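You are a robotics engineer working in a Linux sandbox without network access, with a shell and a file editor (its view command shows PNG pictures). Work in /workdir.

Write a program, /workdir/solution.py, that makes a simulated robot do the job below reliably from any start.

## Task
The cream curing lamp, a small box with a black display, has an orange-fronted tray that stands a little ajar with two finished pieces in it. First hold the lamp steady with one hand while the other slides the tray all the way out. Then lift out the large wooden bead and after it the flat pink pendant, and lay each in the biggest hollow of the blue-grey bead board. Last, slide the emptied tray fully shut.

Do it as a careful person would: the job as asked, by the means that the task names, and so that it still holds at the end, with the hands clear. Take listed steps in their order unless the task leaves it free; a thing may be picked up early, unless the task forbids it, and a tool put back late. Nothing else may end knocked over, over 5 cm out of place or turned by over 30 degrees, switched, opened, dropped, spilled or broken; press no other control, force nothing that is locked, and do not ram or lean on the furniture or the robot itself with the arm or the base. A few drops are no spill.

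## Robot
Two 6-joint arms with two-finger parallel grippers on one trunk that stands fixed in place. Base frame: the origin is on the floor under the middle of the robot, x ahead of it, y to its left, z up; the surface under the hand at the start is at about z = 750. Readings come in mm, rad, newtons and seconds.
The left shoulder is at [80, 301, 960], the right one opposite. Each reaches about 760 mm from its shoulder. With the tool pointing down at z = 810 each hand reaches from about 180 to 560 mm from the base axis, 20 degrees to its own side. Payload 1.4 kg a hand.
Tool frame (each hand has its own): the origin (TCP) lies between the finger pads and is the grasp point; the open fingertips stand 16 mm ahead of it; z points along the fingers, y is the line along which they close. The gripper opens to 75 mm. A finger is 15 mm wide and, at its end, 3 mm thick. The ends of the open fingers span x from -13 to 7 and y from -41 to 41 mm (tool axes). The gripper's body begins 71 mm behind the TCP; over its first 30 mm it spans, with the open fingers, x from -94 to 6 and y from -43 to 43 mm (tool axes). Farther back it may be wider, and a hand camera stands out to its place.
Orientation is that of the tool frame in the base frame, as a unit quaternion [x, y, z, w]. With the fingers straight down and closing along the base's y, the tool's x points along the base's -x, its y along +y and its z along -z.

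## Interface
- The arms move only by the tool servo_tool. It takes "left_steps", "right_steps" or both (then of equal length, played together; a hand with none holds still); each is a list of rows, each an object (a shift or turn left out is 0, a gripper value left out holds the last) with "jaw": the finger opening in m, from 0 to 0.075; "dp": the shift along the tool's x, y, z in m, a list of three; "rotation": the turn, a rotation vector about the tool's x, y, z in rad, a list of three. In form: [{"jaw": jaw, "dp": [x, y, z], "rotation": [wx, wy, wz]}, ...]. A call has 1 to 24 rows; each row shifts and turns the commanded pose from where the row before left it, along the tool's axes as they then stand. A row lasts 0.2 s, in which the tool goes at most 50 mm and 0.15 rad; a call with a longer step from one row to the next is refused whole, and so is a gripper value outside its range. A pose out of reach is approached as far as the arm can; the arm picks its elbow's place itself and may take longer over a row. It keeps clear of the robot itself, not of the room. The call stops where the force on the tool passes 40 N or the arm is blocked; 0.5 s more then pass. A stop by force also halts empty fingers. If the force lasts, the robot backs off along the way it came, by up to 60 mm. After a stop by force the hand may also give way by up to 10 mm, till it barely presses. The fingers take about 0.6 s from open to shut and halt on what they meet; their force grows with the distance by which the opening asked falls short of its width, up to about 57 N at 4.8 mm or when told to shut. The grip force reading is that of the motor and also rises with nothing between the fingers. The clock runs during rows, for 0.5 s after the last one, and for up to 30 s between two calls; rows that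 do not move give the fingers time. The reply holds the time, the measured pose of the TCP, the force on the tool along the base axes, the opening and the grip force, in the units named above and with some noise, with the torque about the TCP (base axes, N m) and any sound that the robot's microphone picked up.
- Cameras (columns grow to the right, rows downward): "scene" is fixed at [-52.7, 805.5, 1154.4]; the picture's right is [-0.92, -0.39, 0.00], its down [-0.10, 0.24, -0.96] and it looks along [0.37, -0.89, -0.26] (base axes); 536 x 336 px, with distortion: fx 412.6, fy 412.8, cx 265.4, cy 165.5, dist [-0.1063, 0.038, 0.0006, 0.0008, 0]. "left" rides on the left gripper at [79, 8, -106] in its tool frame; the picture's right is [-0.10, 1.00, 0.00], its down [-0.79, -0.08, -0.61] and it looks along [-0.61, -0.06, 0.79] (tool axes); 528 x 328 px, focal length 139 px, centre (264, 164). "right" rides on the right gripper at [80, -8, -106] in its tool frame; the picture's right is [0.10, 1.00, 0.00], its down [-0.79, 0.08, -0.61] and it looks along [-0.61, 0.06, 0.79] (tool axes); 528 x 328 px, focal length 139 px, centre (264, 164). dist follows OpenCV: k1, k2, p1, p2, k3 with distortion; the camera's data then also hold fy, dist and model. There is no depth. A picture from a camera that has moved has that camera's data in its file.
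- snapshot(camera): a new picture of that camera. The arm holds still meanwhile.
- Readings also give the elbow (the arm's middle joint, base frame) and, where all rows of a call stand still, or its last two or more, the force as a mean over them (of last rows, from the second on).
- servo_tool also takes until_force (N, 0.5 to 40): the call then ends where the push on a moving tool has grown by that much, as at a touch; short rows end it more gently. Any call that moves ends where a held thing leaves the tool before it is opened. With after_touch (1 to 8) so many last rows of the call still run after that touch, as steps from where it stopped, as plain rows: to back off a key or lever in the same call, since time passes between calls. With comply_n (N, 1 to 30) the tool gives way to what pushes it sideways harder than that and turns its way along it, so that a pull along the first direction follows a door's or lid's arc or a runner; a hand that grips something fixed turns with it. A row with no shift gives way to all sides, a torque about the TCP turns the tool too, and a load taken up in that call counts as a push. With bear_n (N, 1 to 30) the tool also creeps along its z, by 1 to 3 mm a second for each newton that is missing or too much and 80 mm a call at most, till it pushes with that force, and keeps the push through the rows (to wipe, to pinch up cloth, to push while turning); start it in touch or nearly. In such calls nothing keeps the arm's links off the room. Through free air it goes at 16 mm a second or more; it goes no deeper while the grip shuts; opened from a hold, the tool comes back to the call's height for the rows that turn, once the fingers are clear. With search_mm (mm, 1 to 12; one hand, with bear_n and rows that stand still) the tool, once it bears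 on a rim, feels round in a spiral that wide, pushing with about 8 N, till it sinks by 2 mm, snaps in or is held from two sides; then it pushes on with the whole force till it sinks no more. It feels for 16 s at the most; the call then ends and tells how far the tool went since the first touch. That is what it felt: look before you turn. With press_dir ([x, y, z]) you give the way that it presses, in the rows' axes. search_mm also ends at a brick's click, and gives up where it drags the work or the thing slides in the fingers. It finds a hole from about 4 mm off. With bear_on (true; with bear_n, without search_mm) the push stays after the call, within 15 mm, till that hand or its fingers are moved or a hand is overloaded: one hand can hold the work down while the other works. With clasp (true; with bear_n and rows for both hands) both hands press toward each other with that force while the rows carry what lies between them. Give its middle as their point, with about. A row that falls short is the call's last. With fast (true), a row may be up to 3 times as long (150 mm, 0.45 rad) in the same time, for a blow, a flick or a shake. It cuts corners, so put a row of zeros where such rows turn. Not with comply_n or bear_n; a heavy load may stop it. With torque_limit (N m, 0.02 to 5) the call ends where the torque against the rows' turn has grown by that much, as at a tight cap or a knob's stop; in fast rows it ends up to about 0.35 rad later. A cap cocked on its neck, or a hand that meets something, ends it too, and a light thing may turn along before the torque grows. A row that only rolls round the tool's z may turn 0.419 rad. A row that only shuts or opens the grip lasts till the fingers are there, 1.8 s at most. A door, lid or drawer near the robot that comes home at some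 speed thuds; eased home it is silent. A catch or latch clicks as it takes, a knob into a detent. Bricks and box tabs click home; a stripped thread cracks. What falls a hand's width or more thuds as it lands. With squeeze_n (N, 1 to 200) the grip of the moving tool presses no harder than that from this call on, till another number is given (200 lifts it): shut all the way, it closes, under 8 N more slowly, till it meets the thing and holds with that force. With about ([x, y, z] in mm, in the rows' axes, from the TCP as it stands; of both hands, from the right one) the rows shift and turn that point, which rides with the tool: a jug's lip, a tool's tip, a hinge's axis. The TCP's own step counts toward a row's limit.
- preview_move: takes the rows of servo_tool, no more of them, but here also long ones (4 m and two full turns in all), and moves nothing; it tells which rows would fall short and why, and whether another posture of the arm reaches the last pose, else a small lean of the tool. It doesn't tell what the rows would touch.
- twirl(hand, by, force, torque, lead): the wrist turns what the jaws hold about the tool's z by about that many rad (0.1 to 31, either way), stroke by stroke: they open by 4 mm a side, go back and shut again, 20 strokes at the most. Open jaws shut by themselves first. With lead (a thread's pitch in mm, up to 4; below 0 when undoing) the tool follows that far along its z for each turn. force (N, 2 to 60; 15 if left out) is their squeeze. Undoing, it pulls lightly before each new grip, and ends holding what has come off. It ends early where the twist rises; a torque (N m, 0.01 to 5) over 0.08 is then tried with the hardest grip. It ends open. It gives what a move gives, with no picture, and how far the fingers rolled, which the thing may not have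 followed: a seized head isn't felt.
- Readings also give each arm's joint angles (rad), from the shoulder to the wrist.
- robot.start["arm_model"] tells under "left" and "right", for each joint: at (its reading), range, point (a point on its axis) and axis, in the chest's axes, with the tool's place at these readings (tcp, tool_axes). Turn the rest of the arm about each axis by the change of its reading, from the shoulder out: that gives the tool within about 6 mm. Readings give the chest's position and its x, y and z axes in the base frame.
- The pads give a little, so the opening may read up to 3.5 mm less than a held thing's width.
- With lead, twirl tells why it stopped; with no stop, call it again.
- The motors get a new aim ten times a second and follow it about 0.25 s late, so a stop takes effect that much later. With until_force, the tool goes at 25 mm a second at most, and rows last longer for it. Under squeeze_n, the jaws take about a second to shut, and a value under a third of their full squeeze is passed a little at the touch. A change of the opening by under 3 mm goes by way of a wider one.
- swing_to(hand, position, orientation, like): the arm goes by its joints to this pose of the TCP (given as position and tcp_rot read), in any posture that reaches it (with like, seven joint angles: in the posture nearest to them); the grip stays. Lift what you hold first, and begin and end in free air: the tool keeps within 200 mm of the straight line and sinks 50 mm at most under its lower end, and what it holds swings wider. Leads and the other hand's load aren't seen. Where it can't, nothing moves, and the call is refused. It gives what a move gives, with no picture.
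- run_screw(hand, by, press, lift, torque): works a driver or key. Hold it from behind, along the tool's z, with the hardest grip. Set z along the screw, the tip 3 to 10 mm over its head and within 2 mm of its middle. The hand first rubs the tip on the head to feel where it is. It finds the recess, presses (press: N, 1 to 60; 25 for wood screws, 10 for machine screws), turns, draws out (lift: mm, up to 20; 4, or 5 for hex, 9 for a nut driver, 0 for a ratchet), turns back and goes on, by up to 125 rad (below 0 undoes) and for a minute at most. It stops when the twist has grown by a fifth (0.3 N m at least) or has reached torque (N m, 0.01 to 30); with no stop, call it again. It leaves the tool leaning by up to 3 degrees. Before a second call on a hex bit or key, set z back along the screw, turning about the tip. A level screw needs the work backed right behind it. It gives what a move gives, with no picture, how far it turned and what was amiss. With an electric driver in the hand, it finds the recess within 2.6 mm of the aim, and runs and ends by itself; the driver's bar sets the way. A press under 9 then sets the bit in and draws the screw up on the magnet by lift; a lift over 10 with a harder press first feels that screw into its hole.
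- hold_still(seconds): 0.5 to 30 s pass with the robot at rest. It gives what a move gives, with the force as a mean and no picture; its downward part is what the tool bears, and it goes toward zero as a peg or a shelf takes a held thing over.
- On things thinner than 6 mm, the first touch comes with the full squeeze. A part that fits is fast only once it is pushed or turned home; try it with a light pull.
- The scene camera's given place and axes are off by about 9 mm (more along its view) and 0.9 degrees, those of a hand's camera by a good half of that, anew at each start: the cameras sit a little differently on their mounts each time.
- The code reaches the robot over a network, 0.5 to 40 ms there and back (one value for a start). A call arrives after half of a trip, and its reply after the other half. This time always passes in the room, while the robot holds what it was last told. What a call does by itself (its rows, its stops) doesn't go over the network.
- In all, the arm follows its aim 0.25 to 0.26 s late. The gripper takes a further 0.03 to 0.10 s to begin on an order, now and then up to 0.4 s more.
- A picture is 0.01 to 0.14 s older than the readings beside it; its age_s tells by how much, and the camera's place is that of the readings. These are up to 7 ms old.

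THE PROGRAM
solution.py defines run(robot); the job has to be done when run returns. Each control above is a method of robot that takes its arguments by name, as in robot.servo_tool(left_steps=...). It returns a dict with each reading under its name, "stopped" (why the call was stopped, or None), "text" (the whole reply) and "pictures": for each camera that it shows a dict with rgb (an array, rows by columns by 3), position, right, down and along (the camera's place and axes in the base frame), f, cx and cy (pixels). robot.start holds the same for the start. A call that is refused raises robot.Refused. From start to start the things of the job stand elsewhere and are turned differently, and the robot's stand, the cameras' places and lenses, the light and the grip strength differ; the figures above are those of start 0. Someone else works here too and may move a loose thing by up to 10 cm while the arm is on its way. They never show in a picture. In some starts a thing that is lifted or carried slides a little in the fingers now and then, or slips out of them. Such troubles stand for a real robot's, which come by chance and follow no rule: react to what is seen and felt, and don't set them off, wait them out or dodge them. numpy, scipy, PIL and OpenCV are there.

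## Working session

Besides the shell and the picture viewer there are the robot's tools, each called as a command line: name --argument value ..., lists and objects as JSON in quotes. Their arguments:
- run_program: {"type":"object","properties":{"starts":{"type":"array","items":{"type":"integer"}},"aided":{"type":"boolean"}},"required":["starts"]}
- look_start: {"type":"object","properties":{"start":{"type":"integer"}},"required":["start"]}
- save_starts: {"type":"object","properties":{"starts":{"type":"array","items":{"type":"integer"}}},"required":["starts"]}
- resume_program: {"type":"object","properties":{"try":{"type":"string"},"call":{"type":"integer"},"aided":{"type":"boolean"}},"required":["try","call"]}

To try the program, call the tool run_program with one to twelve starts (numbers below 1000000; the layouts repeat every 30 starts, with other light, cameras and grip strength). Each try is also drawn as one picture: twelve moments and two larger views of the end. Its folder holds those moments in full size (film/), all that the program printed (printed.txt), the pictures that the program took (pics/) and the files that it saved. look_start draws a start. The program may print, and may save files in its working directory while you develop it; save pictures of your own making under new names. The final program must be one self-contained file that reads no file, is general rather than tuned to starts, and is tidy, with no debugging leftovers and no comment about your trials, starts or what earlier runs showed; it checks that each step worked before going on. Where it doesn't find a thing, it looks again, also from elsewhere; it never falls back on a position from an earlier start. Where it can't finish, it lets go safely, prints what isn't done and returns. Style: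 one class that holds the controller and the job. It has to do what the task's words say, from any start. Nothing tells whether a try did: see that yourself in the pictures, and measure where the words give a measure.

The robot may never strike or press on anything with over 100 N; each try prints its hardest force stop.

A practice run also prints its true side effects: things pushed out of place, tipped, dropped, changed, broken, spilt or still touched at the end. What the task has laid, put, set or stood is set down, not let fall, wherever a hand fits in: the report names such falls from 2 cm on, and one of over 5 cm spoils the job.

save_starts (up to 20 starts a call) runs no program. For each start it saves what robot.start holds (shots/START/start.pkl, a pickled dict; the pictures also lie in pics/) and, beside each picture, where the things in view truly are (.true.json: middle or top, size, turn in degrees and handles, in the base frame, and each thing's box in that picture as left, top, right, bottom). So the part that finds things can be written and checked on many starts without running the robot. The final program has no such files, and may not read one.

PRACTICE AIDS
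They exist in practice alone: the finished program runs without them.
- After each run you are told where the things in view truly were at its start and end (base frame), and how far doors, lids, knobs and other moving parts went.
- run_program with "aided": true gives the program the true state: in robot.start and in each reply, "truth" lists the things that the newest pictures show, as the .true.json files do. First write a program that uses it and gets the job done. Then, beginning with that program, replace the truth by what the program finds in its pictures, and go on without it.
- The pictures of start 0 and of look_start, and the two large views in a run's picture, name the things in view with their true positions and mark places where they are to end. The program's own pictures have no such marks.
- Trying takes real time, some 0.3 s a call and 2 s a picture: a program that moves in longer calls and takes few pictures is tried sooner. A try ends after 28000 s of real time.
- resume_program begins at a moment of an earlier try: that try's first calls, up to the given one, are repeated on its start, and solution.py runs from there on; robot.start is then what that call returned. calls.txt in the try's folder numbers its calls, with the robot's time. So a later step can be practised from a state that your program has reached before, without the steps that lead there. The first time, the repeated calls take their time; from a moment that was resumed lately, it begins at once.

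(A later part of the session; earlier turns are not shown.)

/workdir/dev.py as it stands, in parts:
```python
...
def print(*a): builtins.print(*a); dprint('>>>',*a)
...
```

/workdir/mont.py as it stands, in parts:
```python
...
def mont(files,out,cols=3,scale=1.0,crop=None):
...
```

run_program --starts '[320,321,322,323,324,325,326,327,328,329]'

```text
start 320: the program ran to its end; ended at 236 s after 123 calls; force stops 0; side effects: none; picture: runs/044_start320/film.png
truly, at the start (base frame, mm): uv resin lamp middle [330.0, -59.0, 790.0], turned 159.0 degrees; uv lamp tray middle [345.0, -20.0, 768.0], slid to 20.0 (shut 0.0, open 95.0); large wooden bead middle [366.0, -27.0, 771.0], turned 159.0 degrees; near bead board big well top [307.0, -316.0, 754.0], turned -34.0 degrees; resin pendant middle [329.0, -19.0, 766.0], turned 159.0 degrees; uv resin lamp plug middle [301.0, -185.0, 771.0], turned -125.0 degrees; uv resin lamp cord middle [313.0, -179.0, 774.0]; uv lamp start key middle [303.0, -17.0, 829.0], slid to -0.0 (shut 0.0, open 2.0); white triangle scoop middle [180.0, -336.0, 770.0], turned 172.0 degrees; near bead board middle [282.0, -353.0, 757.0], turned -34.0 degrees; clear elastic spool middle [354.0, -423.0, 770.0], turned -34.0 degrees; metal bangle middle [555.0, -117.0, 753.0], turned -135.0 degrees; resin pendant middle [613.0, -41.0, 752.0], turned -105.0 degrees; cleaner start key middle [660.0, -224.0, 801.0], slid to -0.0 (shut 0.0, open 2.0); resin pendant middle [645.0, -24.0, 752.0], turned -130.0 degrees
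truly, at the end (base frame, mm): uv resin lamp middle [330.0, -59.0, 790.0], turned 159.0 degrees; uv lamp tray middle [338.0, -38.0, 768.0], slid to -0.0 (shut 0.0, open 95.0); large wooden bead middle [326.0, -328.0, 761.0], turned 179.0 degrees; near bead board big well top [307.0, -316.0, 754.0], turned -34.0 degrees; resin pendant middle [287.0, -307.0, 756.0], turned 116.0 degrees; near bead board middle [282.0, -353.0, 757.0], turned -34.0 degrees; clear elastic spool middle [354.0, -423.0, 770.0], turned -34.0 degrees; white triangle scoop middle [180.0, -336.0, 770.0], turned 172.0 degrees; pouch drawstring middle [211.0, -540.0, 753.0]; hair claw jaw middle [142.0, -532.0, 767.0], turned to -0.0 degrees (shut 0.0, open 38.0); orange segment hair claw middle [144.0, -530.0, 757.0], turned -135.0 degrees; cotton drawstring pouch middle [143.0, -543.0, 752.0], its own corners [[133.0, -467.0, 756.0], [65.0, -538.0, 756.0], [144.0, -616.0, 750.0], [211.0, -556.0, 752.0]], 100% lying open; uv resin lamp plug middle [301.0, -185.0, 771.0], turned -125.0 degrees; uv resin lamp cord middle [313.0, -179.0, 774.0]; pouch drawstring middle [124.0, -614.0, 752.0]; long steel tweezers middle [530.0, -531.0, 780.0], turned 2.0 degrees
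truly, parts that move: uv lamp tray slides from 0 (shut) to 95 (open) mm: 20 at the start, -0 to 95 on the way, -0 at the end; uv lamp start key slides from 0 (shut) to 2 (open) mm: -0 at the start, -0 to -0 on the way, -0 at the end; cleaner start key slides from 0 (shut) to 2 (open) mm: -0 at the start, -0 to -0 on the way, -0 at the end; hair claw jaw turns from 0 (shut) to 38 (open) degrees: -0 at the start, -0 to -0 on the way, -0 at the end; tweezer arm turns from 0 (shut) to 8 (open) degrees: -0 at the start, -0 to -0 on the way, -0 at the end; cleaner lid turns from 0 (shut) to 102 (open) degrees: -0 at the start, -0 to -0 on the way, -0 at the end; dial turns from 0 (shut) to 355 (open) degrees: 0 at the start, 0 to 0 on the way, 0 at the end
The job is done.

start 321: the program ran to its end; ended at 255 s after 137 calls; force stops 0; side effects: none; picture: runs/044_start321/film.png
truly, at the start (base frame, mm): uv resin lamp middle [392.0, -23.0, 790.0], turned -11.0 degrees; uv lamp tray middle [384.0, -64.0, 768.0], slid to 20.0 (shut 0.0, open 95.0); large wooden bead middle [362.0, -60.0, 771.0], turned -10.0 degrees; near bead board big well top [638.0, -171.0, 754.0], turned -90.0 degrees; resin pendant middle [399.0, -61.0, 766.0], turned -10.0 degrees; uv lamp start key middle [426.0, -60.0, 829.0], slid to -0.0 (shut 0.0, open 2.0); uv resin lamp cord middle [419.0, 66.0, 769.0]; uv resin lamp plug middle [436.0, 68.0, 771.0], turned -92.0 degrees; clear elastic spool middle [576.0, -269.0, 770.0], turned -90.0 degrees; white triangle scoop middle [550.0, -77.0, 770.0], turned 116.0 degrees; near bead board middle [593.0, -171.0, 757.0], turned -90.0 degrees; hair claw jaw middle [576.0, -376.0, 767.0], turned to -0.0 degrees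 (shut 0.0, open 38.0); orange segment hair claw middle [577.0, -373.0, 757.0], turned -90.0 degrees; cotton drawstring pouch middle [585.0, -383.0, 752.0], its own corners [[524.0, -336.0, 756.0], [526.0, -434.0, 756.0], [637.0, -434.0, 750.0], [642.0, -345.0, 752.0]], 100% lying open; metal bangle middle [575.0, 210.0, 753.0], turned -90.0 degrees; lid middle [555.0, -525.0, 815.0], turned -90.0 degrees
truly, at the end (base frame, mm): uv resin lamp middle [392.0, -23.0, 790.0], turned -11.0 degrees; uv lamp tray middle [388.0, -44.0, 768.0], slid to 0.0 (shut 0.0, open 95.0); large wooden bead middle [636.0, -151.0, 761.0], turned 26.0 degrees; near bead board big well top [638.0, -171.0, 754.0], turned -90.0 degrees; resin pendant middle [639.0, -190.0, 756.0], turned -69.0 degrees; lid middle [555.0, -525.0, 815.0], turned -90.0 degrees; jar of blue pony beads middle [555.0, -525.0, 784.0], turned -90.0 degrees; lid middle [555.0, -600.0, 815.0], turned -90.0 degrees; hair claw jaw middle [576.0, -376.0, 767.0], turned to -0.0 degrees (shut 0.0, open 38.0); orange segment hair claw middle [577.0, -373.0, 757.0], turned -90.0 degrees; cotton drawstring pouch middle [585.0, -383.0, 752.0], its own corners [[524.0, -336.0, 756.0], [526.0, -434.0, 756.0], [637.0, -434.0, 750.0], [642.0, -345.0, 752.0]], 100% lying open; jar of lilac round beads middle [555.0, -600.0, 784.0], turned -90.0 degrees; resin pendant middle [573.0, 339.0, 752.0], turned -85.0 degrees; resin pendant middle [563.0, 304.0, 752.0], turned -60.0 degrees; clear elastic spool middle [576.0, -269.0, 770.0], turned -90.0 degrees; dial middle [560.0, 620.0, 798.0], turned to 0.0 degrees (shut 0.0, open 355.0)
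truly, parts that move: uv lamp tray slides from 0 (shut) to 95 (open) mm: 20 at the start, -0 to 95 on the way, 0 at the end; uv lamp start key slides from 0 (shut) to 2 (open) mm: -0 at the start, -0 to -0 on the way, -0 at the end; hair claw jaw turns from 0 (shut) to 38 (open) degrees: -0 at the start, -0 to -0 on the way, -0 at the end; dial turns from 0 (shut) to 355 (open) degrees: 0 at the start, 0 to 0 on the way, 0 at the end; cleaner start key slides from 0 (shut) to 2 (open) mm: -0 at the start, -0 to -0 on the way, -0 at the end; tweezer arm turns from 0 (shut) to 8 (open) degrees: -0 at the start, -0 to -0 on the way, -0 at the end
The job is done.

start 322: the program ran to its end; ended at 325 s after 154 calls; force stops 0; side effects: uv lamp plug tipped; uv lamp plug was pushed out of place; picture: runs/044_start322/film.png
truly, at the start (base frame, mm): uv resin lamp middle [277.0, -31.0, 790.0], turned 123.0 degrees; uv lamp tray middle [312.0, -8.0, 768.0], slid to 20.0 (shut 0.0, open 95.0); large wooden bead middle [324.0, -26.0, 771.0], turned 123.0 degrees; near bead board big well top [544.0, -188.0, 754.0], turned -95.0 degrees; resin pendant middle [300.0, 2.0, 766.0], turned 123.0 degrees; uv lamp start key middle [280.0, 19.0, 829.0], slid to -0.0 (shut 0.0, open 2.0); uv resin lamp plug middle [256.0, -159.0, 771.0], turned -89.0 degrees; uv resin lamp cord middle [270.0, -139.0, 772.0]; metal bangle middle [475.0, 210.0, 753.0], turned -90.0 degrees; white triangle scoop middle [466.0, -86.0, 770.0], turned 111.0 degrees; near bead board middle [499.0, -184.0, 757.0], turned -95.0 degrees; resin pendant middle [463.0, 304.0, 752.0], turned -60.0 degrees; clear elastic spool middle [472.0, -280.0, 770.0], turned -96.0 degrees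; resin pendant middle [473.0, 339.0, 752.0], turned -85.0 degrees; hair claw jaw middle [476.0, -376.0, 767.0], turned to -0.0 degrees (shut 0.0, open 38.0); orange segment hair claw middle [477.0, -373.0, 757.0], turned -90.0 degrees
truly, at the end (base frame, mm): uv resin lamp middle [256.0, -44.0, 790.0], turned 119.0 degrees; uv lamp tray middle [294.0, -23.0, 768.0], slid to 21.5 (shut 0.0, open 95.0); large wooden bead middle [541.0, -170.0, 761.0], turned 27.0 degrees; near bead board big well top [544.0, -188.0, 754.0], turned -95.0 degrees; resin pendant middle [533.0, -211.0, 756.0], turned 117.0 degrees; lid middle [455.0, -525.0, 815.0], turned -90.0 degrees; jar of blue pony beads middle [455.0, -525.0, 784.0], turned -90.0 degrees; lid middle [455.0, -600.0, 815.0], turned -90.0 degrees; resin pendant middle [463.0, 304.0, 752.0], turned -60.0 degrees; hair claw jaw middle [476.0, -376.0, 767.0], turned to -0.0 degrees (shut 0.0, open 38.0); orange segment hair claw middle [477.0, -373.0, 757.0], turned -90.0 degrees; cotton drawstring pouch middle [485.0, -383.0, 752.0], its own corners [[424.0, -336.0, 756.0], [426.0, -434.0, 756.0], [537.0, -434.0, 750.0], [542.0, -345.0, 752.0]], 100% lying open; jar of lilac round beads middle [455.0, -600.0, 784.0], turned -90.0 degrees; clear elastic spool middle [472.0, -280.0, 770.0], turned -96.0 degrees; uv resin lamp cord middle [252.0, -155.0, 765.0]; uv resin lamp plug middle [209.0, -153.0, 774.0], turned -167.0 degrees
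truly, parts that move: uv lamp tray slides from 0 (shut) to 95 (open) mm: 20 at the start, 17.2 to 95 on the way, 21.5 at the end; uv lamp start key slides from 0 (shut) to 2 (open) mm: -0 at the start, -0 to -0 on the way, -0 at the end; hair claw jaw turns from 0 (shut) to 38 (open) degrees: -0 at the start, -0 to -0 on the way, -0 at the end; dial turns from 0 (shut) to 355 (open) degrees: 0 at the start, 0 to 0 on the way, 0 at the end; cleaner start key slides from 0 (shut) to 2 (open) mm: -0 at the start, -0 to -0 on the way, -0 at the end; tweezer arm turns from 0 (shut) to 8 (open) degrees: -0 at the start, -0 to -0 on the way, -0 at the end
Not done: shut the tray; see that the bead still lies in the big hollow; see that the pendant still lies in the big hollow.

start 323: the program ran to its end; ended at 282 s after 149 calls; force stops 0; side effects: uv lamp plug tipped; picture: runs/044_start323/film.png
truly, at the start (base frame, mm): uv resin lamp middle [273.0, -35.0, 790.0], turned 118.0 degrees; uv lamp tray middle [310.0, -15.0, 768.0], slid to 20.0 (shut 0.0, open 95.0); large wooden bead middle [320.0, -35.0, 771.0], turned 118.0 degrees; near bead board big well top [218.0, -365.0, 754.0], turned -35.0 degrees; resin pendant middle [298.0, -5.0, 766.0], turned 118.0 degrees; uv lamp start key middle [280.0, 14.0, 829.0], slid to -0.0 (shut 0.0, open 2.0); uv resin lamp plug middle [194.0, -149.0, 771.0], turned -134.0 degrees; uv resin lamp cord middle [214.0, -148.0, 770.0]; clear elastic spool middle [263.0, -472.0, 770.0], turned -35.0 degrees; near bead board middle [192.0, -402.0, 757.0], turned -35.0 degrees; metal bangle middle [520.0, -152.0, 753.0], turned -135.0 degrees; cleaner start key middle [624.0, -260.0, 801.0], slid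 to -0.0 (shut 0.0, open 2.0); long steel tweezers middle [495.0, -566.0, 780.0], turned 2.0 degrees; pouch drawstring middle [176.0, -576.0, 753.0]; tweezer arm middle [494.0, -577.0, 780.0], turned to -0.0 degrees (shut 0.0, open 8.0); pine bead tray middle [484.0, -574.0, 763.0], turned -135.0 degrees
truly, at the end (base frame, mm): uv resin lamp middle [273.0, -35.0, 790.0], turned 118.0 degrees; uv lamp tray middle [292.0, -25.0, 768.0], slid to -0.0 (shut 0.0, open 95.0); large wooden bead middle [243.0, -383.0, 761.0], turned -42.0 degrees; near bead board big well top [218.0, -365.0, 754.0], turned -34.0 degrees; resin pendant middle [197.0, -354.0, 756.0], turned 95.0 degrees; clear elastic spool middle [263.0, -472.0, 770.0], turned -35.0 degrees; near bead board middle [192.0, -402.0, 757.0], turned -34.0 degrees; pouch drawstring middle [176.0, -576.0, 753.0]; hair claw jaw middle [107.0, -567.0, 767.0], turned to -0.0 degrees (shut 0.0, open 38.0); orange segment hair claw middle [109.0, -566.0, 757.0], turned -135.0 degrees; cotton drawstring pouch middle [108.0, -579.0, 752.0], its own corners [[98.0, -502.0, 756.0], [30.0, -573.0, 756.0], [108.0, -652.0, 750.0], [175.0, -592.0, 752.0]], 100% lying open; long steel tweezers middle [495.0, -566.0, 780.0], turned 2.0 degrees; tweezer arm middle [494.0, -577.0, 780.0], turned to -0.0 degrees (shut 0.0, open 8.0); pine bead tray middle [484.0, -574.0, 763.0], turned -135.0 degrees; uv resin lamp cord middle [208.0, -148.0, 763.0]; pouch drawstring middle [89.0, -649.0, 752.0]
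truly, parts that move: uv lamp tray slides from 0 (shut) to 95 (open) mm: 20 at the start, -0 to 95 on the way, -0 at the end; uv lamp start key slides from 0 (shut) to 2 (open) mm: -0 at the start, -0 to -0 on the way, -0 at the end; cleaner start key slides from 0 (shut) to 2 (open) mm: -0 at the start, -0 to -0 on the way, -0 at the end; tweezer arm turns from 0 (shut) to 8 (open) degrees: -0 at the start, -0 to -0 on the way, -0 at the end; hair claw jaw turns from 0 (shut) to 38 (open) degrees: -0 at the start, -0 to -0 on the way, -0 at the end; cleaner lid turns from 0 (shut) to 102 (open) degrees: -0 at the start, -0 to -0 on the way, -0 at the end; dial turns from 0 (shut) to 355 (open) degrees: 0 at the start, 0 to 0 on the way, 0 at the end
Trouble: no hand can bring the pendant to the hollow.
The job is done.

start 324: the program ran to its end; ended at 295 s after 150 calls; force stops 0; side effects: none; picture: runs/044_start324/film.png
truly, at the start (base frame, mm): uv resin lamp middle [312.0, 141.0, 790.0], turned -179.0 degrees; uv lamp tray middle [311.0, 183.0, 768.0], slid to 19.8 (shut 0.0, open 95.0); large wooden bead middle [333.0, 183.0, 771.0], turned -179.0 degrees; near bead board big well top [372.0, -129.0, 754.0], turned 106.0 degrees; resin pendant middle [296.0, 177.0, 766.0], turned -179.0 degrees; resin pendant middle [463.0, 355.0, 752.0], turned -60.0 degrees; resin pendant middle [473.0, 389.0, 752.0], turned -85.0 degrees; uv lamp start key middle [271.0, 170.0, 829.0], slid to -0.0 (shut 0.0, open 2.0); clear elastic spool middle [406.0, -18.0, 770.0], turned 105.0 degrees; metal bangle middle [475.0, 260.0, 753.0], turned -90.0 degrees; uv resin lamp plug middle [413.0, 91.0, 779.0], turned -98.0 degrees; uv resin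 lamp cord middle [393.0, 71.0, 762.0]; near bead board middle [415.0, -117.0, 757.0], turned 106.0 degrees; finger ring middle [619.0, 484.0, 760.0], turned -50.0 degrees; dial middle [460.0, 670.0, 798.0], turned to 0.0 degrees (shut 0.0, open 355.0); ring dish middle [620.0, 500.0, 762.0], turned -90.0 degrees
truly, at the end (base frame, mm): uv resin lamp middle [312.0, 141.0, 790.0], turned -178.0 degrees; uv lamp tray middle [312.0, 163.0, 768.0], slid to -0.0 (shut 0.0, open 95.0); large wooden bead middle [361.0, -100.0, 761.0], turned 114.0 degrees; near bead board big well top [372.0, -129.0, 754.0], turned 106.0 degrees; resin pendant middle [378.0, -151.0, 756.0], turned 177.0 degrees; lid middle [455.0, -475.0, 815.0], turned -90.0 degrees; uv lamp start key middle [272.0, 170.0, 829.0], slid to -0.0 (shut 0.0, open 2.0); lid middle [455.0, -550.0, 815.0], turned -90.0 degrees; jar of blue pony beads middle [455.0, -475.0, 784.0], turned -90.0 degrees; resin pendant middle [463.0, 355.0, 752.0], turned -60.0 degrees; resin pendant middle [473.0, 389.0, 752.0], turned -85.0 degrees; jar of lilac round beads middle [455.0, -550.0, 784.0], turned -90.0 degrees; hair claw jaw middle [476.0, -326.0, 767.0], turned to -0.0 degrees (shut 0.0, open 38.0); orange segment hair claw middle [477.0, -323.0, 757.0], turned -90.0 degrees; cotton drawstring pouch middle [485.0, -333.0, 752.0], its own corners [[424.0, -286.0, 756.0], [426.0, -384.0, 756.0], [537.0, -384.0, 750.0], [542.0, -295.0, 752.0]], 100% lying open; metal bangle middle [475.0, 260.0, 753.0], turned -90.0 degrees
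truly, parts that move: uv lamp tray slides from 0 (shut) to 95 (open) mm: 19.8 at the start, -0 to 95 on the way, -0 at the end; uv lamp start key slides from 0 (shut) to 2 (open) mm: -0 at the start, -0 to -0 on the way, -0 at the end; dial turns from 0 (shut) to 355 (open) degrees: 0 at the start, 0 to 0 on the way, 0 at the end; hair claw jaw turns from 0 (shut) to 38 (open) degrees: -0 at the start, -0 to -0 on the way, -0 at the end; cleaner start key slides from 0 (shut) to 2 (open) mm: -0 at the start, -0 to -0 on the way, -0 at the end; cleaner lid turns from 0 (shut) to 102 (open) degrees: -0 at the start, -0 to -0 on the way, -0 at the end
The job is done.

start 325: the program ran to its end; ended at 308 s after 152 calls; force stops 0; side effects: none; picture: runs/044_start325/film.png
truly, at the start (base frame, mm): uv resin lamp middle [520.0, 123.0, 790.0], turned -118.0 degrees; uv lamp tray middle [483.0, 143.0, 768.0], slid to 20.0 (shut 0.0, open 95.0); large wooden bead middle [494.0, 162.0, 771.0], turned -118.0 degrees; near bead board big well top [596.0, -200.0, 754.0], turned -139.0 degrees; resin pendant middle [481.0, 127.0, 766.0], turned -118.0 degrees; uv lamp start key middle [475.0, 102.0, 829.0], slid to -0.0 (shut 0.0, open 2.0); clear elastic spool middle [481.0, -217.0, 770.0], turned -139.0 degrees; lid middle [304.0, -410.0, 815.0], turned -135.0 degrees; hair claw jaw middle [425.0, -320.0, 767.0], turned to -0.0 degrees (shut 0.0, open 38.0); orange segment hair claw middle [427.0, -318.0, 757.0], turned -135.0 degrees; cotton drawstring pouch middle [426.0, -331.0, 752.0], its own corners [[416.0, -254.0, 756.0], [348.0, -325.0, 756.0], [427.0, -404.0, 750.0], [493.0, -344.0, 752.0]], 100% lying open; uv resin lamp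 plug middle [607.0, 53.0, 771.0], turned -133.0 degrees; jar of blue pony beads middle [304.0, -410.0, 784.0], turned -135.0 degrees; near bead board middle [566.0, -166.0, 757.0], turned -139.0 degrees; lid middle [251.0, -463.0, 815.0], turned -135.0 degrees; pouch drawstring middle [407.0, -401.0, 752.0]
truly, at the end (base frame, mm): uv resin lamp middle [520.0, 123.0, 790.0], turned -118.0 degrees; uv lamp tray middle [501.0, 133.0, 768.0], slid to -0.0 (shut 0.0, open 95.0); large wooden bead middle [581.0, -213.0, 761.0], turned -177.0 degrees; near bead board big well top [596.0, -200.0, 754.0], turned -139.0 degrees; resin pendant middle [609.0, -191.0, 756.0], turned -179.0 degrees; lid middle [251.0, -463.0, 815.0], turned -135.0 degrees; lid middle [304.0, -410.0, 815.0], turned -135.0 degrees; jar of lilac round beads middle [251.0, -463.0, 784.0], turned -135.0 degrees; jar of blue pony beads middle [304.0, -410.0, 784.0], turned -135.0 degrees; teaspoon middle [318.0, -481.0, 757.0], turned -131.0 degrees; hair claw jaw middle [425.0, -320.0, 767.0], turned to -0.0 degrees (shut 0.0, open 38.0); cotton drawstring pouch middle [426.0, -331.0, 752.0], its own corners [[416.0, -254.0, 756.0], [348.0, -325.0, 756.0], [427.0, -404.0, 750.0], [493.0, -344.0, 752.0]], 100% lying open; orange segment hair claw middle [427.0, -318.0, 757.0], turned -135.0 degrees; kitchen scale middle [184.0, -629.0, 759.0], turned -135.0 degrees; kitchen scale tare button middle [84.0, -607.0, 769.0], slid to -0.0 (shut 0.0, open 2.0); jade bead strand middle [431.0, -616.0, 760.0]
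truly, parts that move: uv lamp tray slides from 0 (shut) to 95 (open) mm: 20 at the start, -0 to 95 on the way, -0 at the end; uv lamp start key slides from 0 (shut) to 2 (open) mm: -0 at the start, -0 to -0 on the way, -0 at the end; hair claw jaw turns from 0 (shut) to 38 (open) degrees: -0 at the start, -0 to -0 on the way, -0 at the end; tweezer arm turns from 0 (shut) to 8 (open) degrees: -0 at the start, -0 to -0 on the way, -0 at the end; press lever turns from 0 (shut) to 76 (open) degrees: -0 at the start, -0 to -0 on the way, -0 at the end; cleaner start key slides from 0 (shut) to 2 (open) mm: -0 at the start, -0 to -0 on the way, -0 at the end; kitchen scale tare button slides from 0 (shut) to 2 (open) mm: -0 at the start, -0 to -0 on the way, -0 at the end
The job is done.

start 326: the program ran to its end; ended at 306 s after 155 calls; force stops 0; side effects: none; picture: runs/044_start326/film.png
truly, at the start (base frame, mm): uv resin lamp middle [323.0, 236.0, 790.0], turned -3.0 degrees; uv lamp tray middle [321.0, 194.0, 768.0], slid to 20.0 (shut 0.0, open 95.0); large wooden bead middle [299.0, 195.0, 771.0], turned -3.0 degrees; near bead board big well top [459.0, -48.0, 754.0], turned 7.0 degrees; resin pendant middle [336.0, 198.0, 766.0], turned -3.0 degrees; uv lamp start key middle [361.0, 204.0, 829.0], slid to -0.0 (shut 0.0, open 2.0); uv resin lamp cord middle [324.0, 324.0, 768.0]; uv resin lamp plug middle [440.0, 320.0, 771.0], turned -90.0 degrees; white triangle scoop middle [376.0, -146.0, 770.0], turned -147.0 degrees; resin pendant middle [513.0, 354.0, 752.0], turned -60.0 degrees; resin pendant middle [523.0, 389.0, 752.0], turned -85.0 degrees; metal bangle middle [525.0, 260.0, 753.0], turned -90.0 degrees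; near bead board middle [464.0, -92.0, 757.0], turned 7.0 degrees; clear elastic spool middle [564.0, -98.0, 770.0], turned 7.0 degrees; cleaner start key middle [675.0, 258.0, 801.0], slid to -0.0 (shut 0.0, open 2.0); finger ring middle [669.0, 484.0, 760.0], turned -50.0 degrees
truly, at the end (base frame, mm): uv resin lamp middle [323.0, 236.0, 790.0], turned -3.0 degrees; uv lamp tray middle [322.0, 214.0, 768.0], slid to -0.0 (shut 0.0, open 95.0); large wooden bead middle [430.0, -52.0, 761.0], turned 30.0 degrees; near bead board big well top [459.0, -48.0, 754.0], turned 7.0 degrees; resin pendant middle [476.0, -46.0, 756.0], turned -19.0 degrees; uv lamp start key middle [361.0, 204.0, 829.0], slid to -0.0 (shut 0.0, open 2.0); uv resin lamp plug middle [440.0, 320.0, 771.0], turned -90.0 degrees; lid middle [505.0, -475.0, 815.0], turned -90.0 degrees; lid middle [505.0, -550.0, 815.0], turned -90.0 degrees; jar of blue pony beads middle [505.0, -475.0, 784.0], turned -90.0 degrees; resin pendant middle [513.0, 354.0, 752.0], turned -60.0 degrees; resin pendant middle [523.0, 389.0, 752.0], turned -85.0 degrees; jar of lilac round beads middle [505.0, -550.0, 784.0], turned -90.0 degrees; white triangle scoop middle [376.0, -146.0, 770.0], turned -147.0 degrees; hair claw jaw middle [526.0, -326.0, 767.0], turned to -0.0 degrees (shut 0.0, open 38.0); metal bangle middle [525.0, 260.0, 753.0], turned -90.0 degrees
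truly, parts that move: uv lamp tray slides from 0 (shut) to 95 (open) mm: 20 at the start, -0 to 95 on the way, -0 at the end; uv lamp start key slides from 0 (shut) to 2 (open) mm: -0 at the start, -0 to -0 on the way, -0 at the end; cleaner start key slides from 0 (shut) to 2 (open) mm: -0 at the start, -0 to -0 on the way, -0 at the end; dial turns from 0 (shut) to 355 (open) degrees: 0 at the start, 0 to 0 on the way, 0 at the end; hair claw jaw turns from 0 (shut) to 38 (open) degrees: -0 at the start, -0 to -0 on the way, -0 at the end; cleaner lid turns from 0 (shut) to 102 (open) degrees: -0 at the start, -0 to -0 on the way, -0 at the end; tweezer arm turns from 0 (shut) to 8 (open) degrees: -0 at the start, -0 to -0 on the way, -0 at the end
The job is done.

start 327: the program ran to its end; ended at 254 s after 127 calls; force stops 0; side effects: uv lamp plug tipped; uv lamp plug was pushed out of place; picture: runs/044_start327/film.png
truly, at the start (base frame, mm): uv resin lamp middle [322.0, -11.0, 790.0], turned 153.0 degrees; uv lamp tray middle [341.0, 27.0, 768.0], slid to 20.0 (shut 0.0, open 95.0); large wooden bead middle [361.0, 17.0, 771.0], turned 153.0 degrees; near bead board big well top [274.0, -395.0, 754.0], turned -180.0 degrees; resin pendant middle [325.0, 29.0, 766.0], turned 153.0 degrees; uv lamp start key middle [300.0, 34.0, 829.0], slid to -0.0 (shut 0.0, open 2.0); uv resin lamp plug middle [281.0, -137.0, 771.0], turned -134.0 degrees; uv resin lamp cord middle [303.0, -133.0, 770.0]; white triangle scoop middle [368.0, -307.0, 770.0], turned 26.0 degrees; near bead board middle [274.0, -350.0, 757.0], turned -180.0 degrees; clear elastic spool middle [175.0, -332.0, 770.0], turned 180.0 degrees; metal bangle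 middle [555.0, -117.0, 753.0], turned -135.0 degrees; resin pendant middle [613.0, -41.0, 752.0], turned -105.0 degrees; cleaner start key middle [660.0, -224.0, 801.0], slid to -0.0 (shut 0.0, open 2.0)
truly, at the end (base frame, mm): uv resin lamp middle [320.0, -11.0, 790.0], turned 152.0 degrees; uv lamp tray middle [331.0, 8.0, 768.0], slid to -0.0 (shut 0.0, open 95.0); large wooden bead middle [293.0, -394.0, 761.0], turned 117.0 degrees; near bead board big well top [274.0, -395.0, 754.0], turned -180.0 degrees; resin pendant middle [254.0, -400.0, 756.0], turned 149.0 degrees; near bead board middle [274.0, -350.0, 757.0], turned -180.0 degrees; clear elastic spool middle [175.0, -332.0, 770.0], turned 180.0 degrees; pouch drawstring middle [211.0, -540.0, 753.0]; white triangle scoop middle [368.0, -307.0, 770.0], turned 26.0 degrees; hair claw jaw middle [142.0, -532.0, 767.0], turned to -0.0 degrees (shut 0.0, open 38.0); orange segment hair claw middle [144.0, -530.0, 757.0], turned -135.0 degrees; cotton drawstring pouch middle [143.0, -543.0, 752.0], its own corners [[133.0, -467.0, 756.0], [65.0, -538.0, 756.0], [144.0, -616.0, 750.0], [211.0, -557.0, 752.0]], 100% lying open; pouch drawstring middle [124.0, -614.0, 752.0]; long steel tweezers middle [530.0, -531.0, 780.0], turned 2.0 degrees; brown bead strand middle [177.0, -673.0, 760.0]; uv resin lamp cord middle [300.0, -136.0, 763.0]
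truly, parts that move: uv lamp tray slides from 0 (shut) to 95 (open) mm: 20 at the start, -0 to 95 on the way, -0 at the end; uv lamp start key slides from 0 (shut) to 2 (open) mm: -0 at the start, -0 to -0 on the way, -0 at the end; cleaner start key slides from 0 (shut) to 2 (open) mm: -0 at the start, -0 to -0 on the way, -0 at the end; tweezer arm turns from 0 (shut) to 8 (open) degrees: -0 at the start, -0 to -0 on the way, -0 at the end; dial turns from 0 (shut) to 355 (open) degrees: 0 at the start, 0 to 0 on the way, 0 at the end; hair claw jaw turns from 0 (shut) to 38 (open) degrees: -0 at the start, -0 to -0 on the way, -0 at the end
The job is done.

start 328: the program ran to its end; ended at 288 s after 145 calls; force stops 0; side effects: none; picture: runs/044_start328/film.png
truly, at the start (base frame, mm): uv resin lamp middle [551.0, 69.0, 790.0], turned -111.0 degrees; uv lamp tray middle [512.0, 84.0, 768.0], slid to 20.0 (shut 0.0, open 95.0); large wooden bead middle [520.0, 104.0, 771.0], turned -111.0 degrees; near bead board big well top [464.0, -188.0, 754.0], turned -49.0 degrees; resin pendant middle [511.0, 68.0, 766.0], turned -111.0 degrees; white triangle scoop middle [337.0, -174.0, 770.0], turned 157.0 degrees; near bead board middle [431.0, -217.0, 757.0], turned -49.0 degrees; uv lamp start key middle [509.0, 42.0, 829.0], slid to -0.0 (shut 0.0, open 2.0); clear elastic spool middle [482.0, -303.0, 770.0], turned -49.0 degrees; hair claw jaw middle [354.0, -390.0, 767.0], turned to -0.0 degrees (shut 0.0, open 38.0); orange segment hair claw middle [356.0, -389.0, 757.0], turned -135.0 degrees; cotton drawstring pouch middle [355.0, -402.0, 752.0], its own corners [[345.0, -325.0, 756.0], [277.0, -396.0, 756.0], [356.0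, -475.0, 750.0], [423.0, -415.0, 752.0]], 100% lying open; lid middle [233.0, -481.0, 815.0], turned -135.0 degrees
truly, at the end (base frame, mm): uv resin lamp middle [551.0, 69.0, 790.0], turned -111.0 degrees; uv lamp tray middle [530.0, 76.0, 768.0], slid to -0.0 (shut 0.0, open 95.0); large wooden bead middle [447.0, -175.0, 761.0], turned -174.0 degrees; near bead board big well top [464.0, -188.0, 754.0], turned -49.0 degrees; resin pendant middle [475.0, -204.0, 756.0], turned -96.0 degrees; lid middle [233.0, -481.0, 815.0], turned -135.0 degrees; jar of blue pony beads middle [233.0, -481.0, 784.0], turned -135.0 degrees; lid middle [180.0, -534.0, 815.0], turned -135.0 degrees; hair claw jaw middle [354.0, -390.0, 767.0], turned to -0.0 degrees (shut 0.0, open 38.0); cotton drawstring pouch middle [355.0, -402.0, 752.0], its own corners [[345.0, -325.0, 756.0], [277.0, -396.0, 756.0], [356.0, -475.0, 750.0], [423.0, -415.0, 752.0]], 100% lying open; pouch drawstring middle [336.0, -472.0, 752.0]; jar of lilac round beads middle [180.0, -534.0, 784.0], turned -135.0 degrees; teaspoon middle [247.0, -552.0, 757.0], turned -131.0 degrees; clear elastic spool middle [482.0, -303.0, 770.0], turned -49.0 degrees; white triangle scoop middle [337.0, -174.0, 770.0], turned 157.0 degrees; near bead board middle [431.0, -217.0, 757.0], turned -49.0 degrees
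truly, parts that move: uv lamp tray slides from 0 (shut) to 95 (open) mm: 20 at the start, -0 to 95 on the way, -0 at the end; uv lamp start key slides from 0 (shut) to 2 (open) mm: -0 at the start, -0 to -0 on the way, -0 at the end; hair claw jaw turns from 0 (shut) to 38 (open) degrees: -0 at the start, -0 to -0 on the way, -0 at the end; tweezer arm turns from 0 (shut) to 8 (open) degrees: -0 at the start, -0 to -0 on the way, -0 at the end; cleaner start key slides from 0 (shut) to 2 (open) mm: -0 at the start, -0 to -0 on the way, -0 at the end; cleaner lid turns from 0 (shut) to 102 (open) degrees: -0 at the start, -0 to -0 on the way, -0 at the end
The job is done.

start 329: the program ran to its end; ended at 275 s after 146 calls; force stops 0; side effects: none; picture: runs/044_start329/film.png
truly, at the start (base frame, mm): uv resin lamp middle [345.0, 155.0, 790.0], turned 10.0 degrees; uv lamp tray middle [353.0, 114.0, 768.0], slid to 20.0 (shut 0.0, open 95.0); large wooden bead middle [331.0, 110.0, 771.0], turned 11.0 degrees; near bead board big well top [497.0, -103.0, 754.0], turned -164.0 degrees; resin pendant middle [367.0, 122.0, 766.0], turned 11.0 degrees; uv lamp start key middle [390.0, 133.0, 829.0], slid to -0.0 (shut 0.0, open 2.0); uv resin lamp plug middle [337.0, 266.0, 771.0], turned -100.0 degrees; uv resin lamp cord middle [317.0, 261.0, 766.0]; clear elastic spool middle [386.0, -69.0, 770.0], turned -164.0 degrees; near bead board middle [485.0, -60.0, 757.0], turned -164.0 degrees; white triangle scoop middle [564.0, 7.0, 770.0], turned 42.0 degrees; metal bangle middle [525.0, 310.0, 753.0], turned -90.0 degrees; hair claw jaw middle [526.0, -276.0, 767.0], turned to -0.0 degrees (shut 0.0, open 38.0); resin pendant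 middle [513.0, 404.0, 752.0], turned -60.0 degrees; orange segment hair claw middle [527.0, -273.0, 757.0], turned -90.0 degrees; cotton drawstring pouch middle [535.0, -283.0, 752.0], its own corners [[474.0, -236.0, 756.0], [476.0, -334.0, 756.0], [587.0, -334.0, 750.0], [592.0, -245.0, 752.0]], 100% lying open
truly, at the end (base frame, mm): uv resin lamp middle [345.0, 155.0, 790.0], turned 10.0 degrees; uv lamp tray middle [349.0, 133.0, 768.0], slid to -0.0 (shut 0.0, open 95.0); large wooden bead middle [475.0, -123.0, 761.0], turned 15.0 degrees; near bead board big well top [503.0, -114.0, 754.0], turned -163.0 degrees; resin pendant middle [526.0, -107.0, 756.0], turned -64.0 degrees; uv resin lamp plug middle [337.0, 266.0, 771.0], turned -100.0 degrees; uv resin lamp cord middle [317.0, 260.0, 766.0]; lid middle [505.0, -425.0, 815.0], turned -90.0 degrees; lid middle [505.0, -500.0, 815.0], turned -90.0 degrees; jar of blue pony beads middle [505.0, -425.0, 784.0], turned -90.0 degrees; jar of lilac round beads middle [505.0, -500.0, 784.0], turned -90.0 degrees; resin pendant middle [513.0, 404.0, 752.0], turned -60.0 degrees; uv lamp start key middle [390.0, 133.0, 829.0], slid to -0.0 (shut 0.0, open 2.0); resin pendant middle [523.0, 439.0, 752.0], turned -85.0 degrees; hair claw jaw middle [526.0, -276.0, 767.0], turned to -0.0 degrees (shut 0.0, open 38.0); metal bangle middle [525.0, 310.0, 753.0], turned -90.0 degrees
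truly, parts that move: uv lamp tray slides from 0 (shut) to 95 (open) mm: 20 at the start, -0 to 95 on the way, -0 at the end; uv lamp start key slides from 0 (shut) to 2 (open) mm: -0 at the start, -0 to -0 on the way, -0 at the end; hair claw jaw turns from 0 (shut) to 38 (open) degrees: -0 at the start, -0 to -0 on the way, -0 at the end; cleaner start key slides from 0 (shut) to 2 (open) mm: -0 at the start, -0 to -0 on the way, -0 at the end; dial turns from 0 (shut) to 355 (open) degrees: 0 at the start, 0 to 0 on the way, 0 at the end
The job is done.
```

View /workdir/runs/044_start323/film.png

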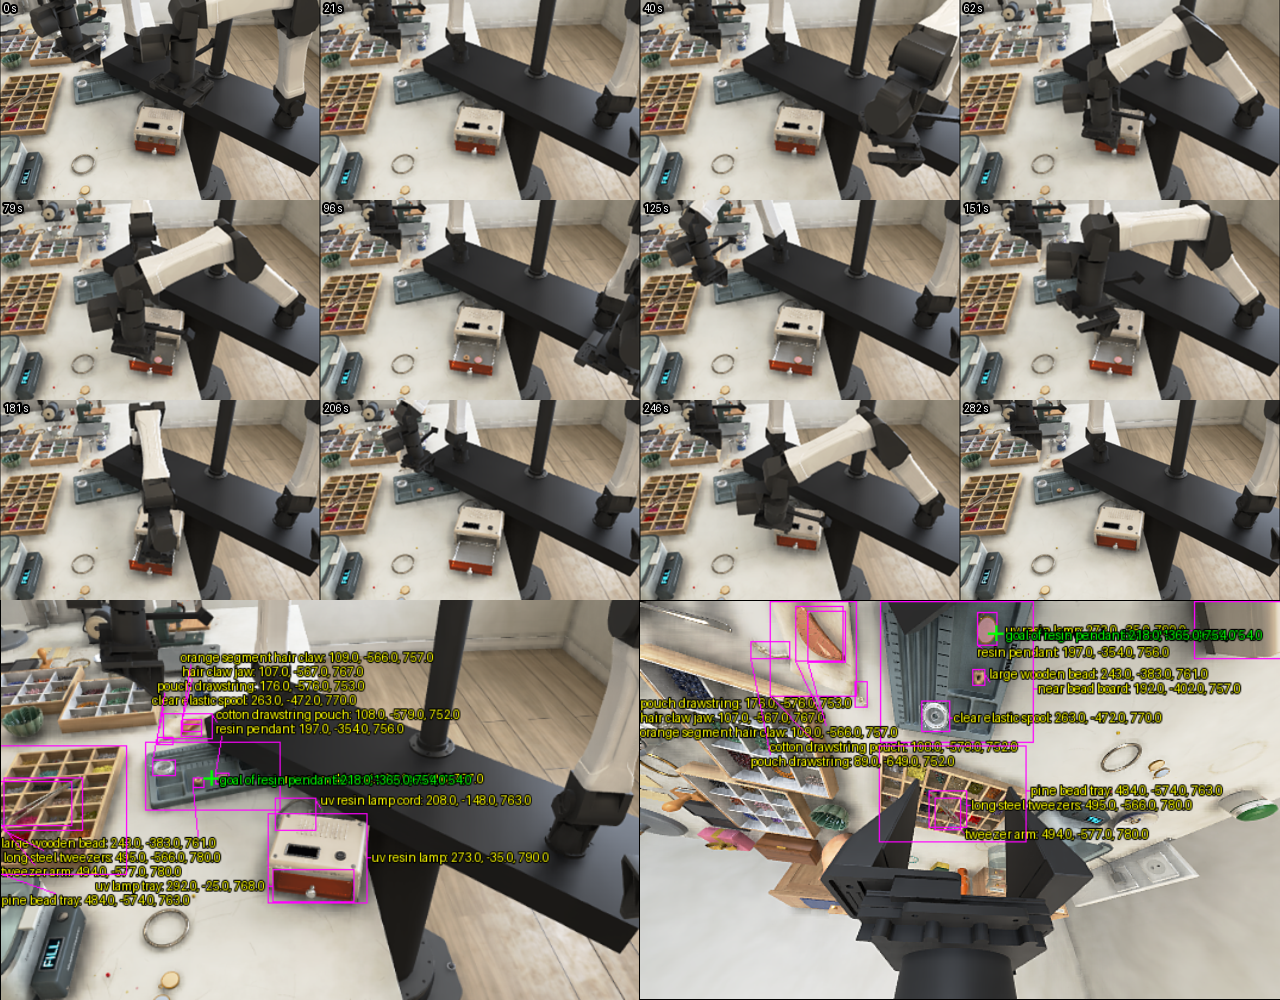

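View /workdir/runs/044_start327/film.png

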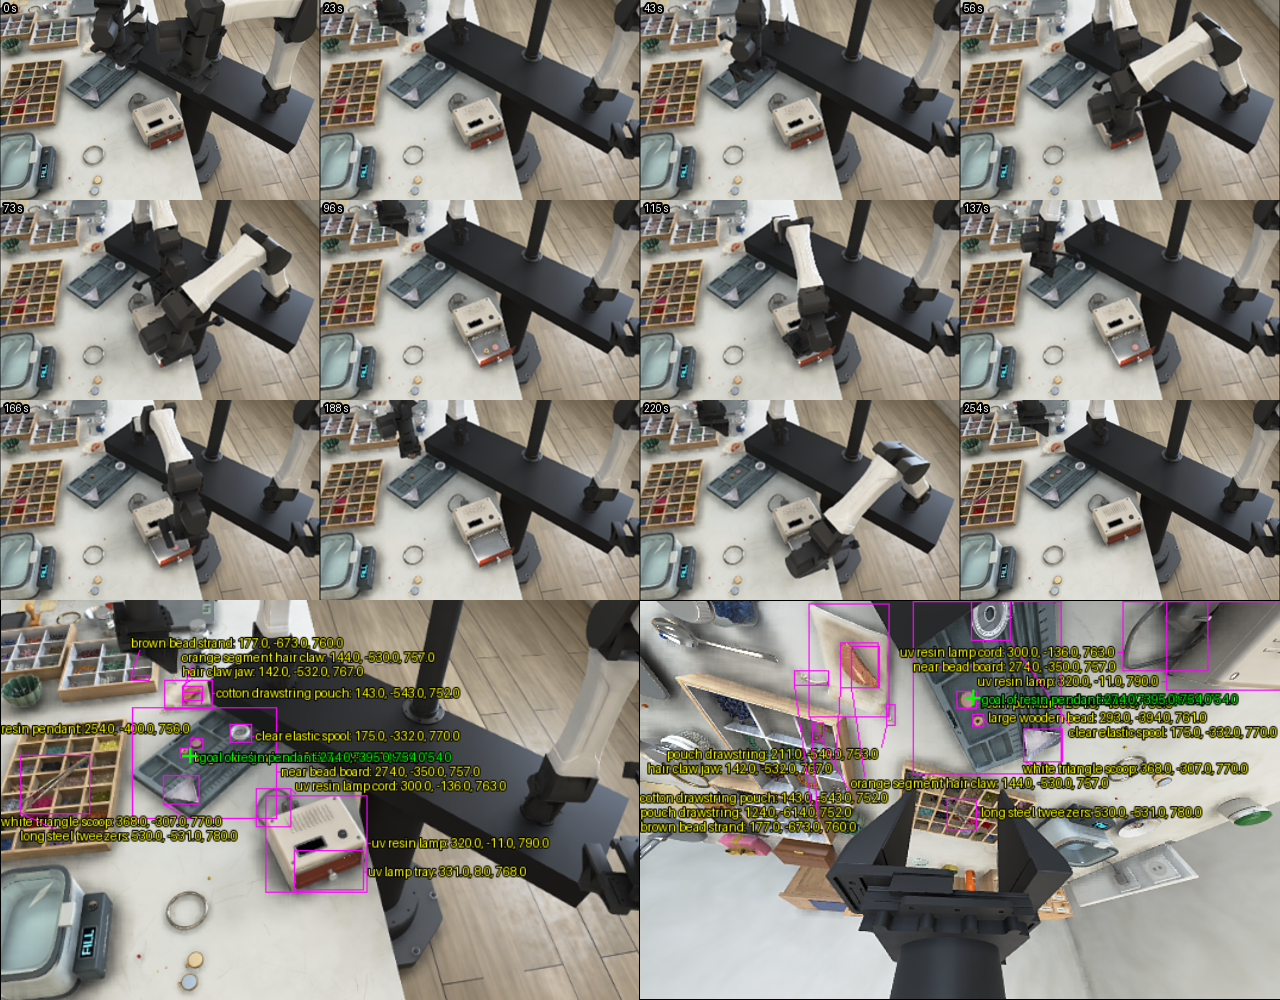

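```bash
cd /workdir && ls runs | tr '\n' ' '; echo; ls runs/044_start323 runs/044_start323/pics runs/044_start323/film | tr '\n' ' '; cat mont.py; cat crop.py
```

```text
003_start0 004_start0 005_start27 006_start15 006_start2 006_start20 006_start4 006_start6 006_start9 007_start12 008_start2 009_start0 009_start12 009_start27 010_start0 011_start12 011_start2 012_start0 012_start12 012_start27 012_start5 014_start27 015_start27 016_start27 017_start0 017_start1 017_start20 017_start27 018_start10 018_start11 018_start3 018_start4 018_start6 018_start7 018_start8 018_start9 019_start13 019_start14 019_start15 019_start16 019_start17 019_start18 019_start19 019_start6 020_start13 020_start14 020_start21 020_start22 020_start23 020_start24 020_start25 020_start26 021_start14 022_start14 023_start14 024_start21 025_start21 026_start14 027_start14 028_start14 029_start12 029_start14 029_start2 029_start21 029_start25 029_start28 029_start29 030_start0 030_start14 030_start20 030_start21 030_start25 030_start27 030_start28 030_start5 031_start27 032_start27 033_start14 033_start16 033_start17 033_start2 033_start21 033_start27 034_start100 034_start101 034_start104 034_start106 034_start109 034_start120 035_start151 035_start153 035_start154 035_start156 035_start157 035_start158 035_start159 035_start162 035_start165 035_start168 035_start173 035_start177 036_start300 036_start301 036_start302 036_start303 036_start304 036_start305 036_start306 036_start307 036_start308 036_start309 037_start300 038_start300 039_start300 040_start300 041_start310 041_start311 041_start312 041_start313 041_start314 041_start315 041_start316 041_start317 041_start318 041_start319 042_start313 043_start12 044_start320 044_start321 044_start322 044_start323 044_start324 044_start325 044_start326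 044_start327 044_start328 044_start329 
runs/044_start323: calls.txt film film.png pics printed.txt solution.py  runs/044_start323/film: 00_0s.png 01_21s.png 02_40s.png 03_62s.png 04_79s.png 05_96s.png 06_125s.png 07_151s.png 08_181s.png 09_206s.png 10_246s.png 11_282s.png  runs/044_start323/pics: 000_left.json 000_left.png 000_right.json 000_right.png 000_scene.json 000_scene.png 006_right.json 006_right.png 009_right.json 009_right.png 015_left.json 015_left.png 018_left.json 018_left.png 025_right.json 025_right.png 032_left.json 032_left.png 035_left.json 035_left.png 051_left.json 051_left.png 054_left.json 054_left.png 061_right.json 061_right.png 062_right.json 062_right.png 064_right.json 064_right.png 078_right.json 078_right.png 080_right.json 080_right.png 091_right.json 091_right.png 094_left.json 094_left.png 098_left.json 098_left.png 104_left.json 104_left.png 109_right.json 109_right.png 110_right.json 110_right.png 112_right.json 112_right.png 127_right.json 127_right.png 129_right.json 129_right.png 130_right.json 130_right.png 131_scene.json 131_scene.png 142_right.json 142_right.png 144_right.json 144_right.png 149_left.json 149_left.png 161_left.json 161_left.png 163_left.json 163_left.png 173_left.json 173_left.png 178_right.json 178_right.png 180_right.json 180_right.png import sys,numpy as np
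from PIL import Image, ImageDraw
def mont(files,out,cols=3,scale=1.0,crop=None):
    ims=[]
    for f in files:
        im=Image.open(f).convert('RGB') if isinstance(f,str) else Image.fromarray(f)
        if crop: im=im.crop(crop)
        im=im.resize((int(im.width*scale),int(im.height*scale)),Image.BICUBIC)
        if isinstance(f,str): ImageDraw.Draw(im).text((2,2),f[-34:],fill=(255,255,0))
        ims.append(im)
    w=max(i.width for i in ims);h=max(i.height for i in ims)
    rows=(len(ims)+cols-1)//cols
    M=Image.new('RGB',(w*cols,h*rows))
    for k,i in enumerate(ims): M.paste(i,((k%cols)*w,(k//cols)*h))
    M.save(out)
if __name__=='__main__':
    mont(sys.argv[4:],sys.argv[1],int(sys.argv[2]),float(sys.argv[3]))
import json,numpy as np,sys
from PIL import Image
from mont import mont
name=sys.argv[1]; cam=sys.argv[2]; ims=[]
for s in map(int,sys.argv[3:]):
    T=json.load(open(f'shots/{s}/pics/000_{cam}.true.json'))['things']
    b=[t['box'] for t in T if t['name']==name and 'box' in t]
    if not b: continue
    b=b[0]; cx,cy=(b[0]+b[2])/2,(b[1]+b[3])/2; r=max(b[2]-b[0],b[3]-b[1])*0.7
    im=Image.open(f'shots/{s}/pics/000_{cam}.png').convert('RGB').crop((int(cx-r),int(cy-r),int(cx+r),int(cy+r))).resize((400,400),Image.BICUBIC)
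    ims.append(np.array(im))
mont(ims,'/tmp/m.png',4)
```

```bash
cd /workdir && python3 -c "
from mont import mont
import glob
from PIL import Image
f=sorted(glob.glob('runs/044_start327/film/*.png')); print(Image.open(f[0]).size)
w,h=Image.open(f[0]).size
s=w/320
mont(f,'/tmp/m.png',4,3.0*536/w,crop=(int(120*s),int(80*s),int(190*s),int(135*s)))
f=sorted(glob.glob('runs/044_start323/film/*.png'))
mont(f,'/tmp/m2.png',4,3.0*536/w,crop=(int(120*s),int(80*s),int(190*s),int(135*s)))
"
```

```text
(640, 400)
```

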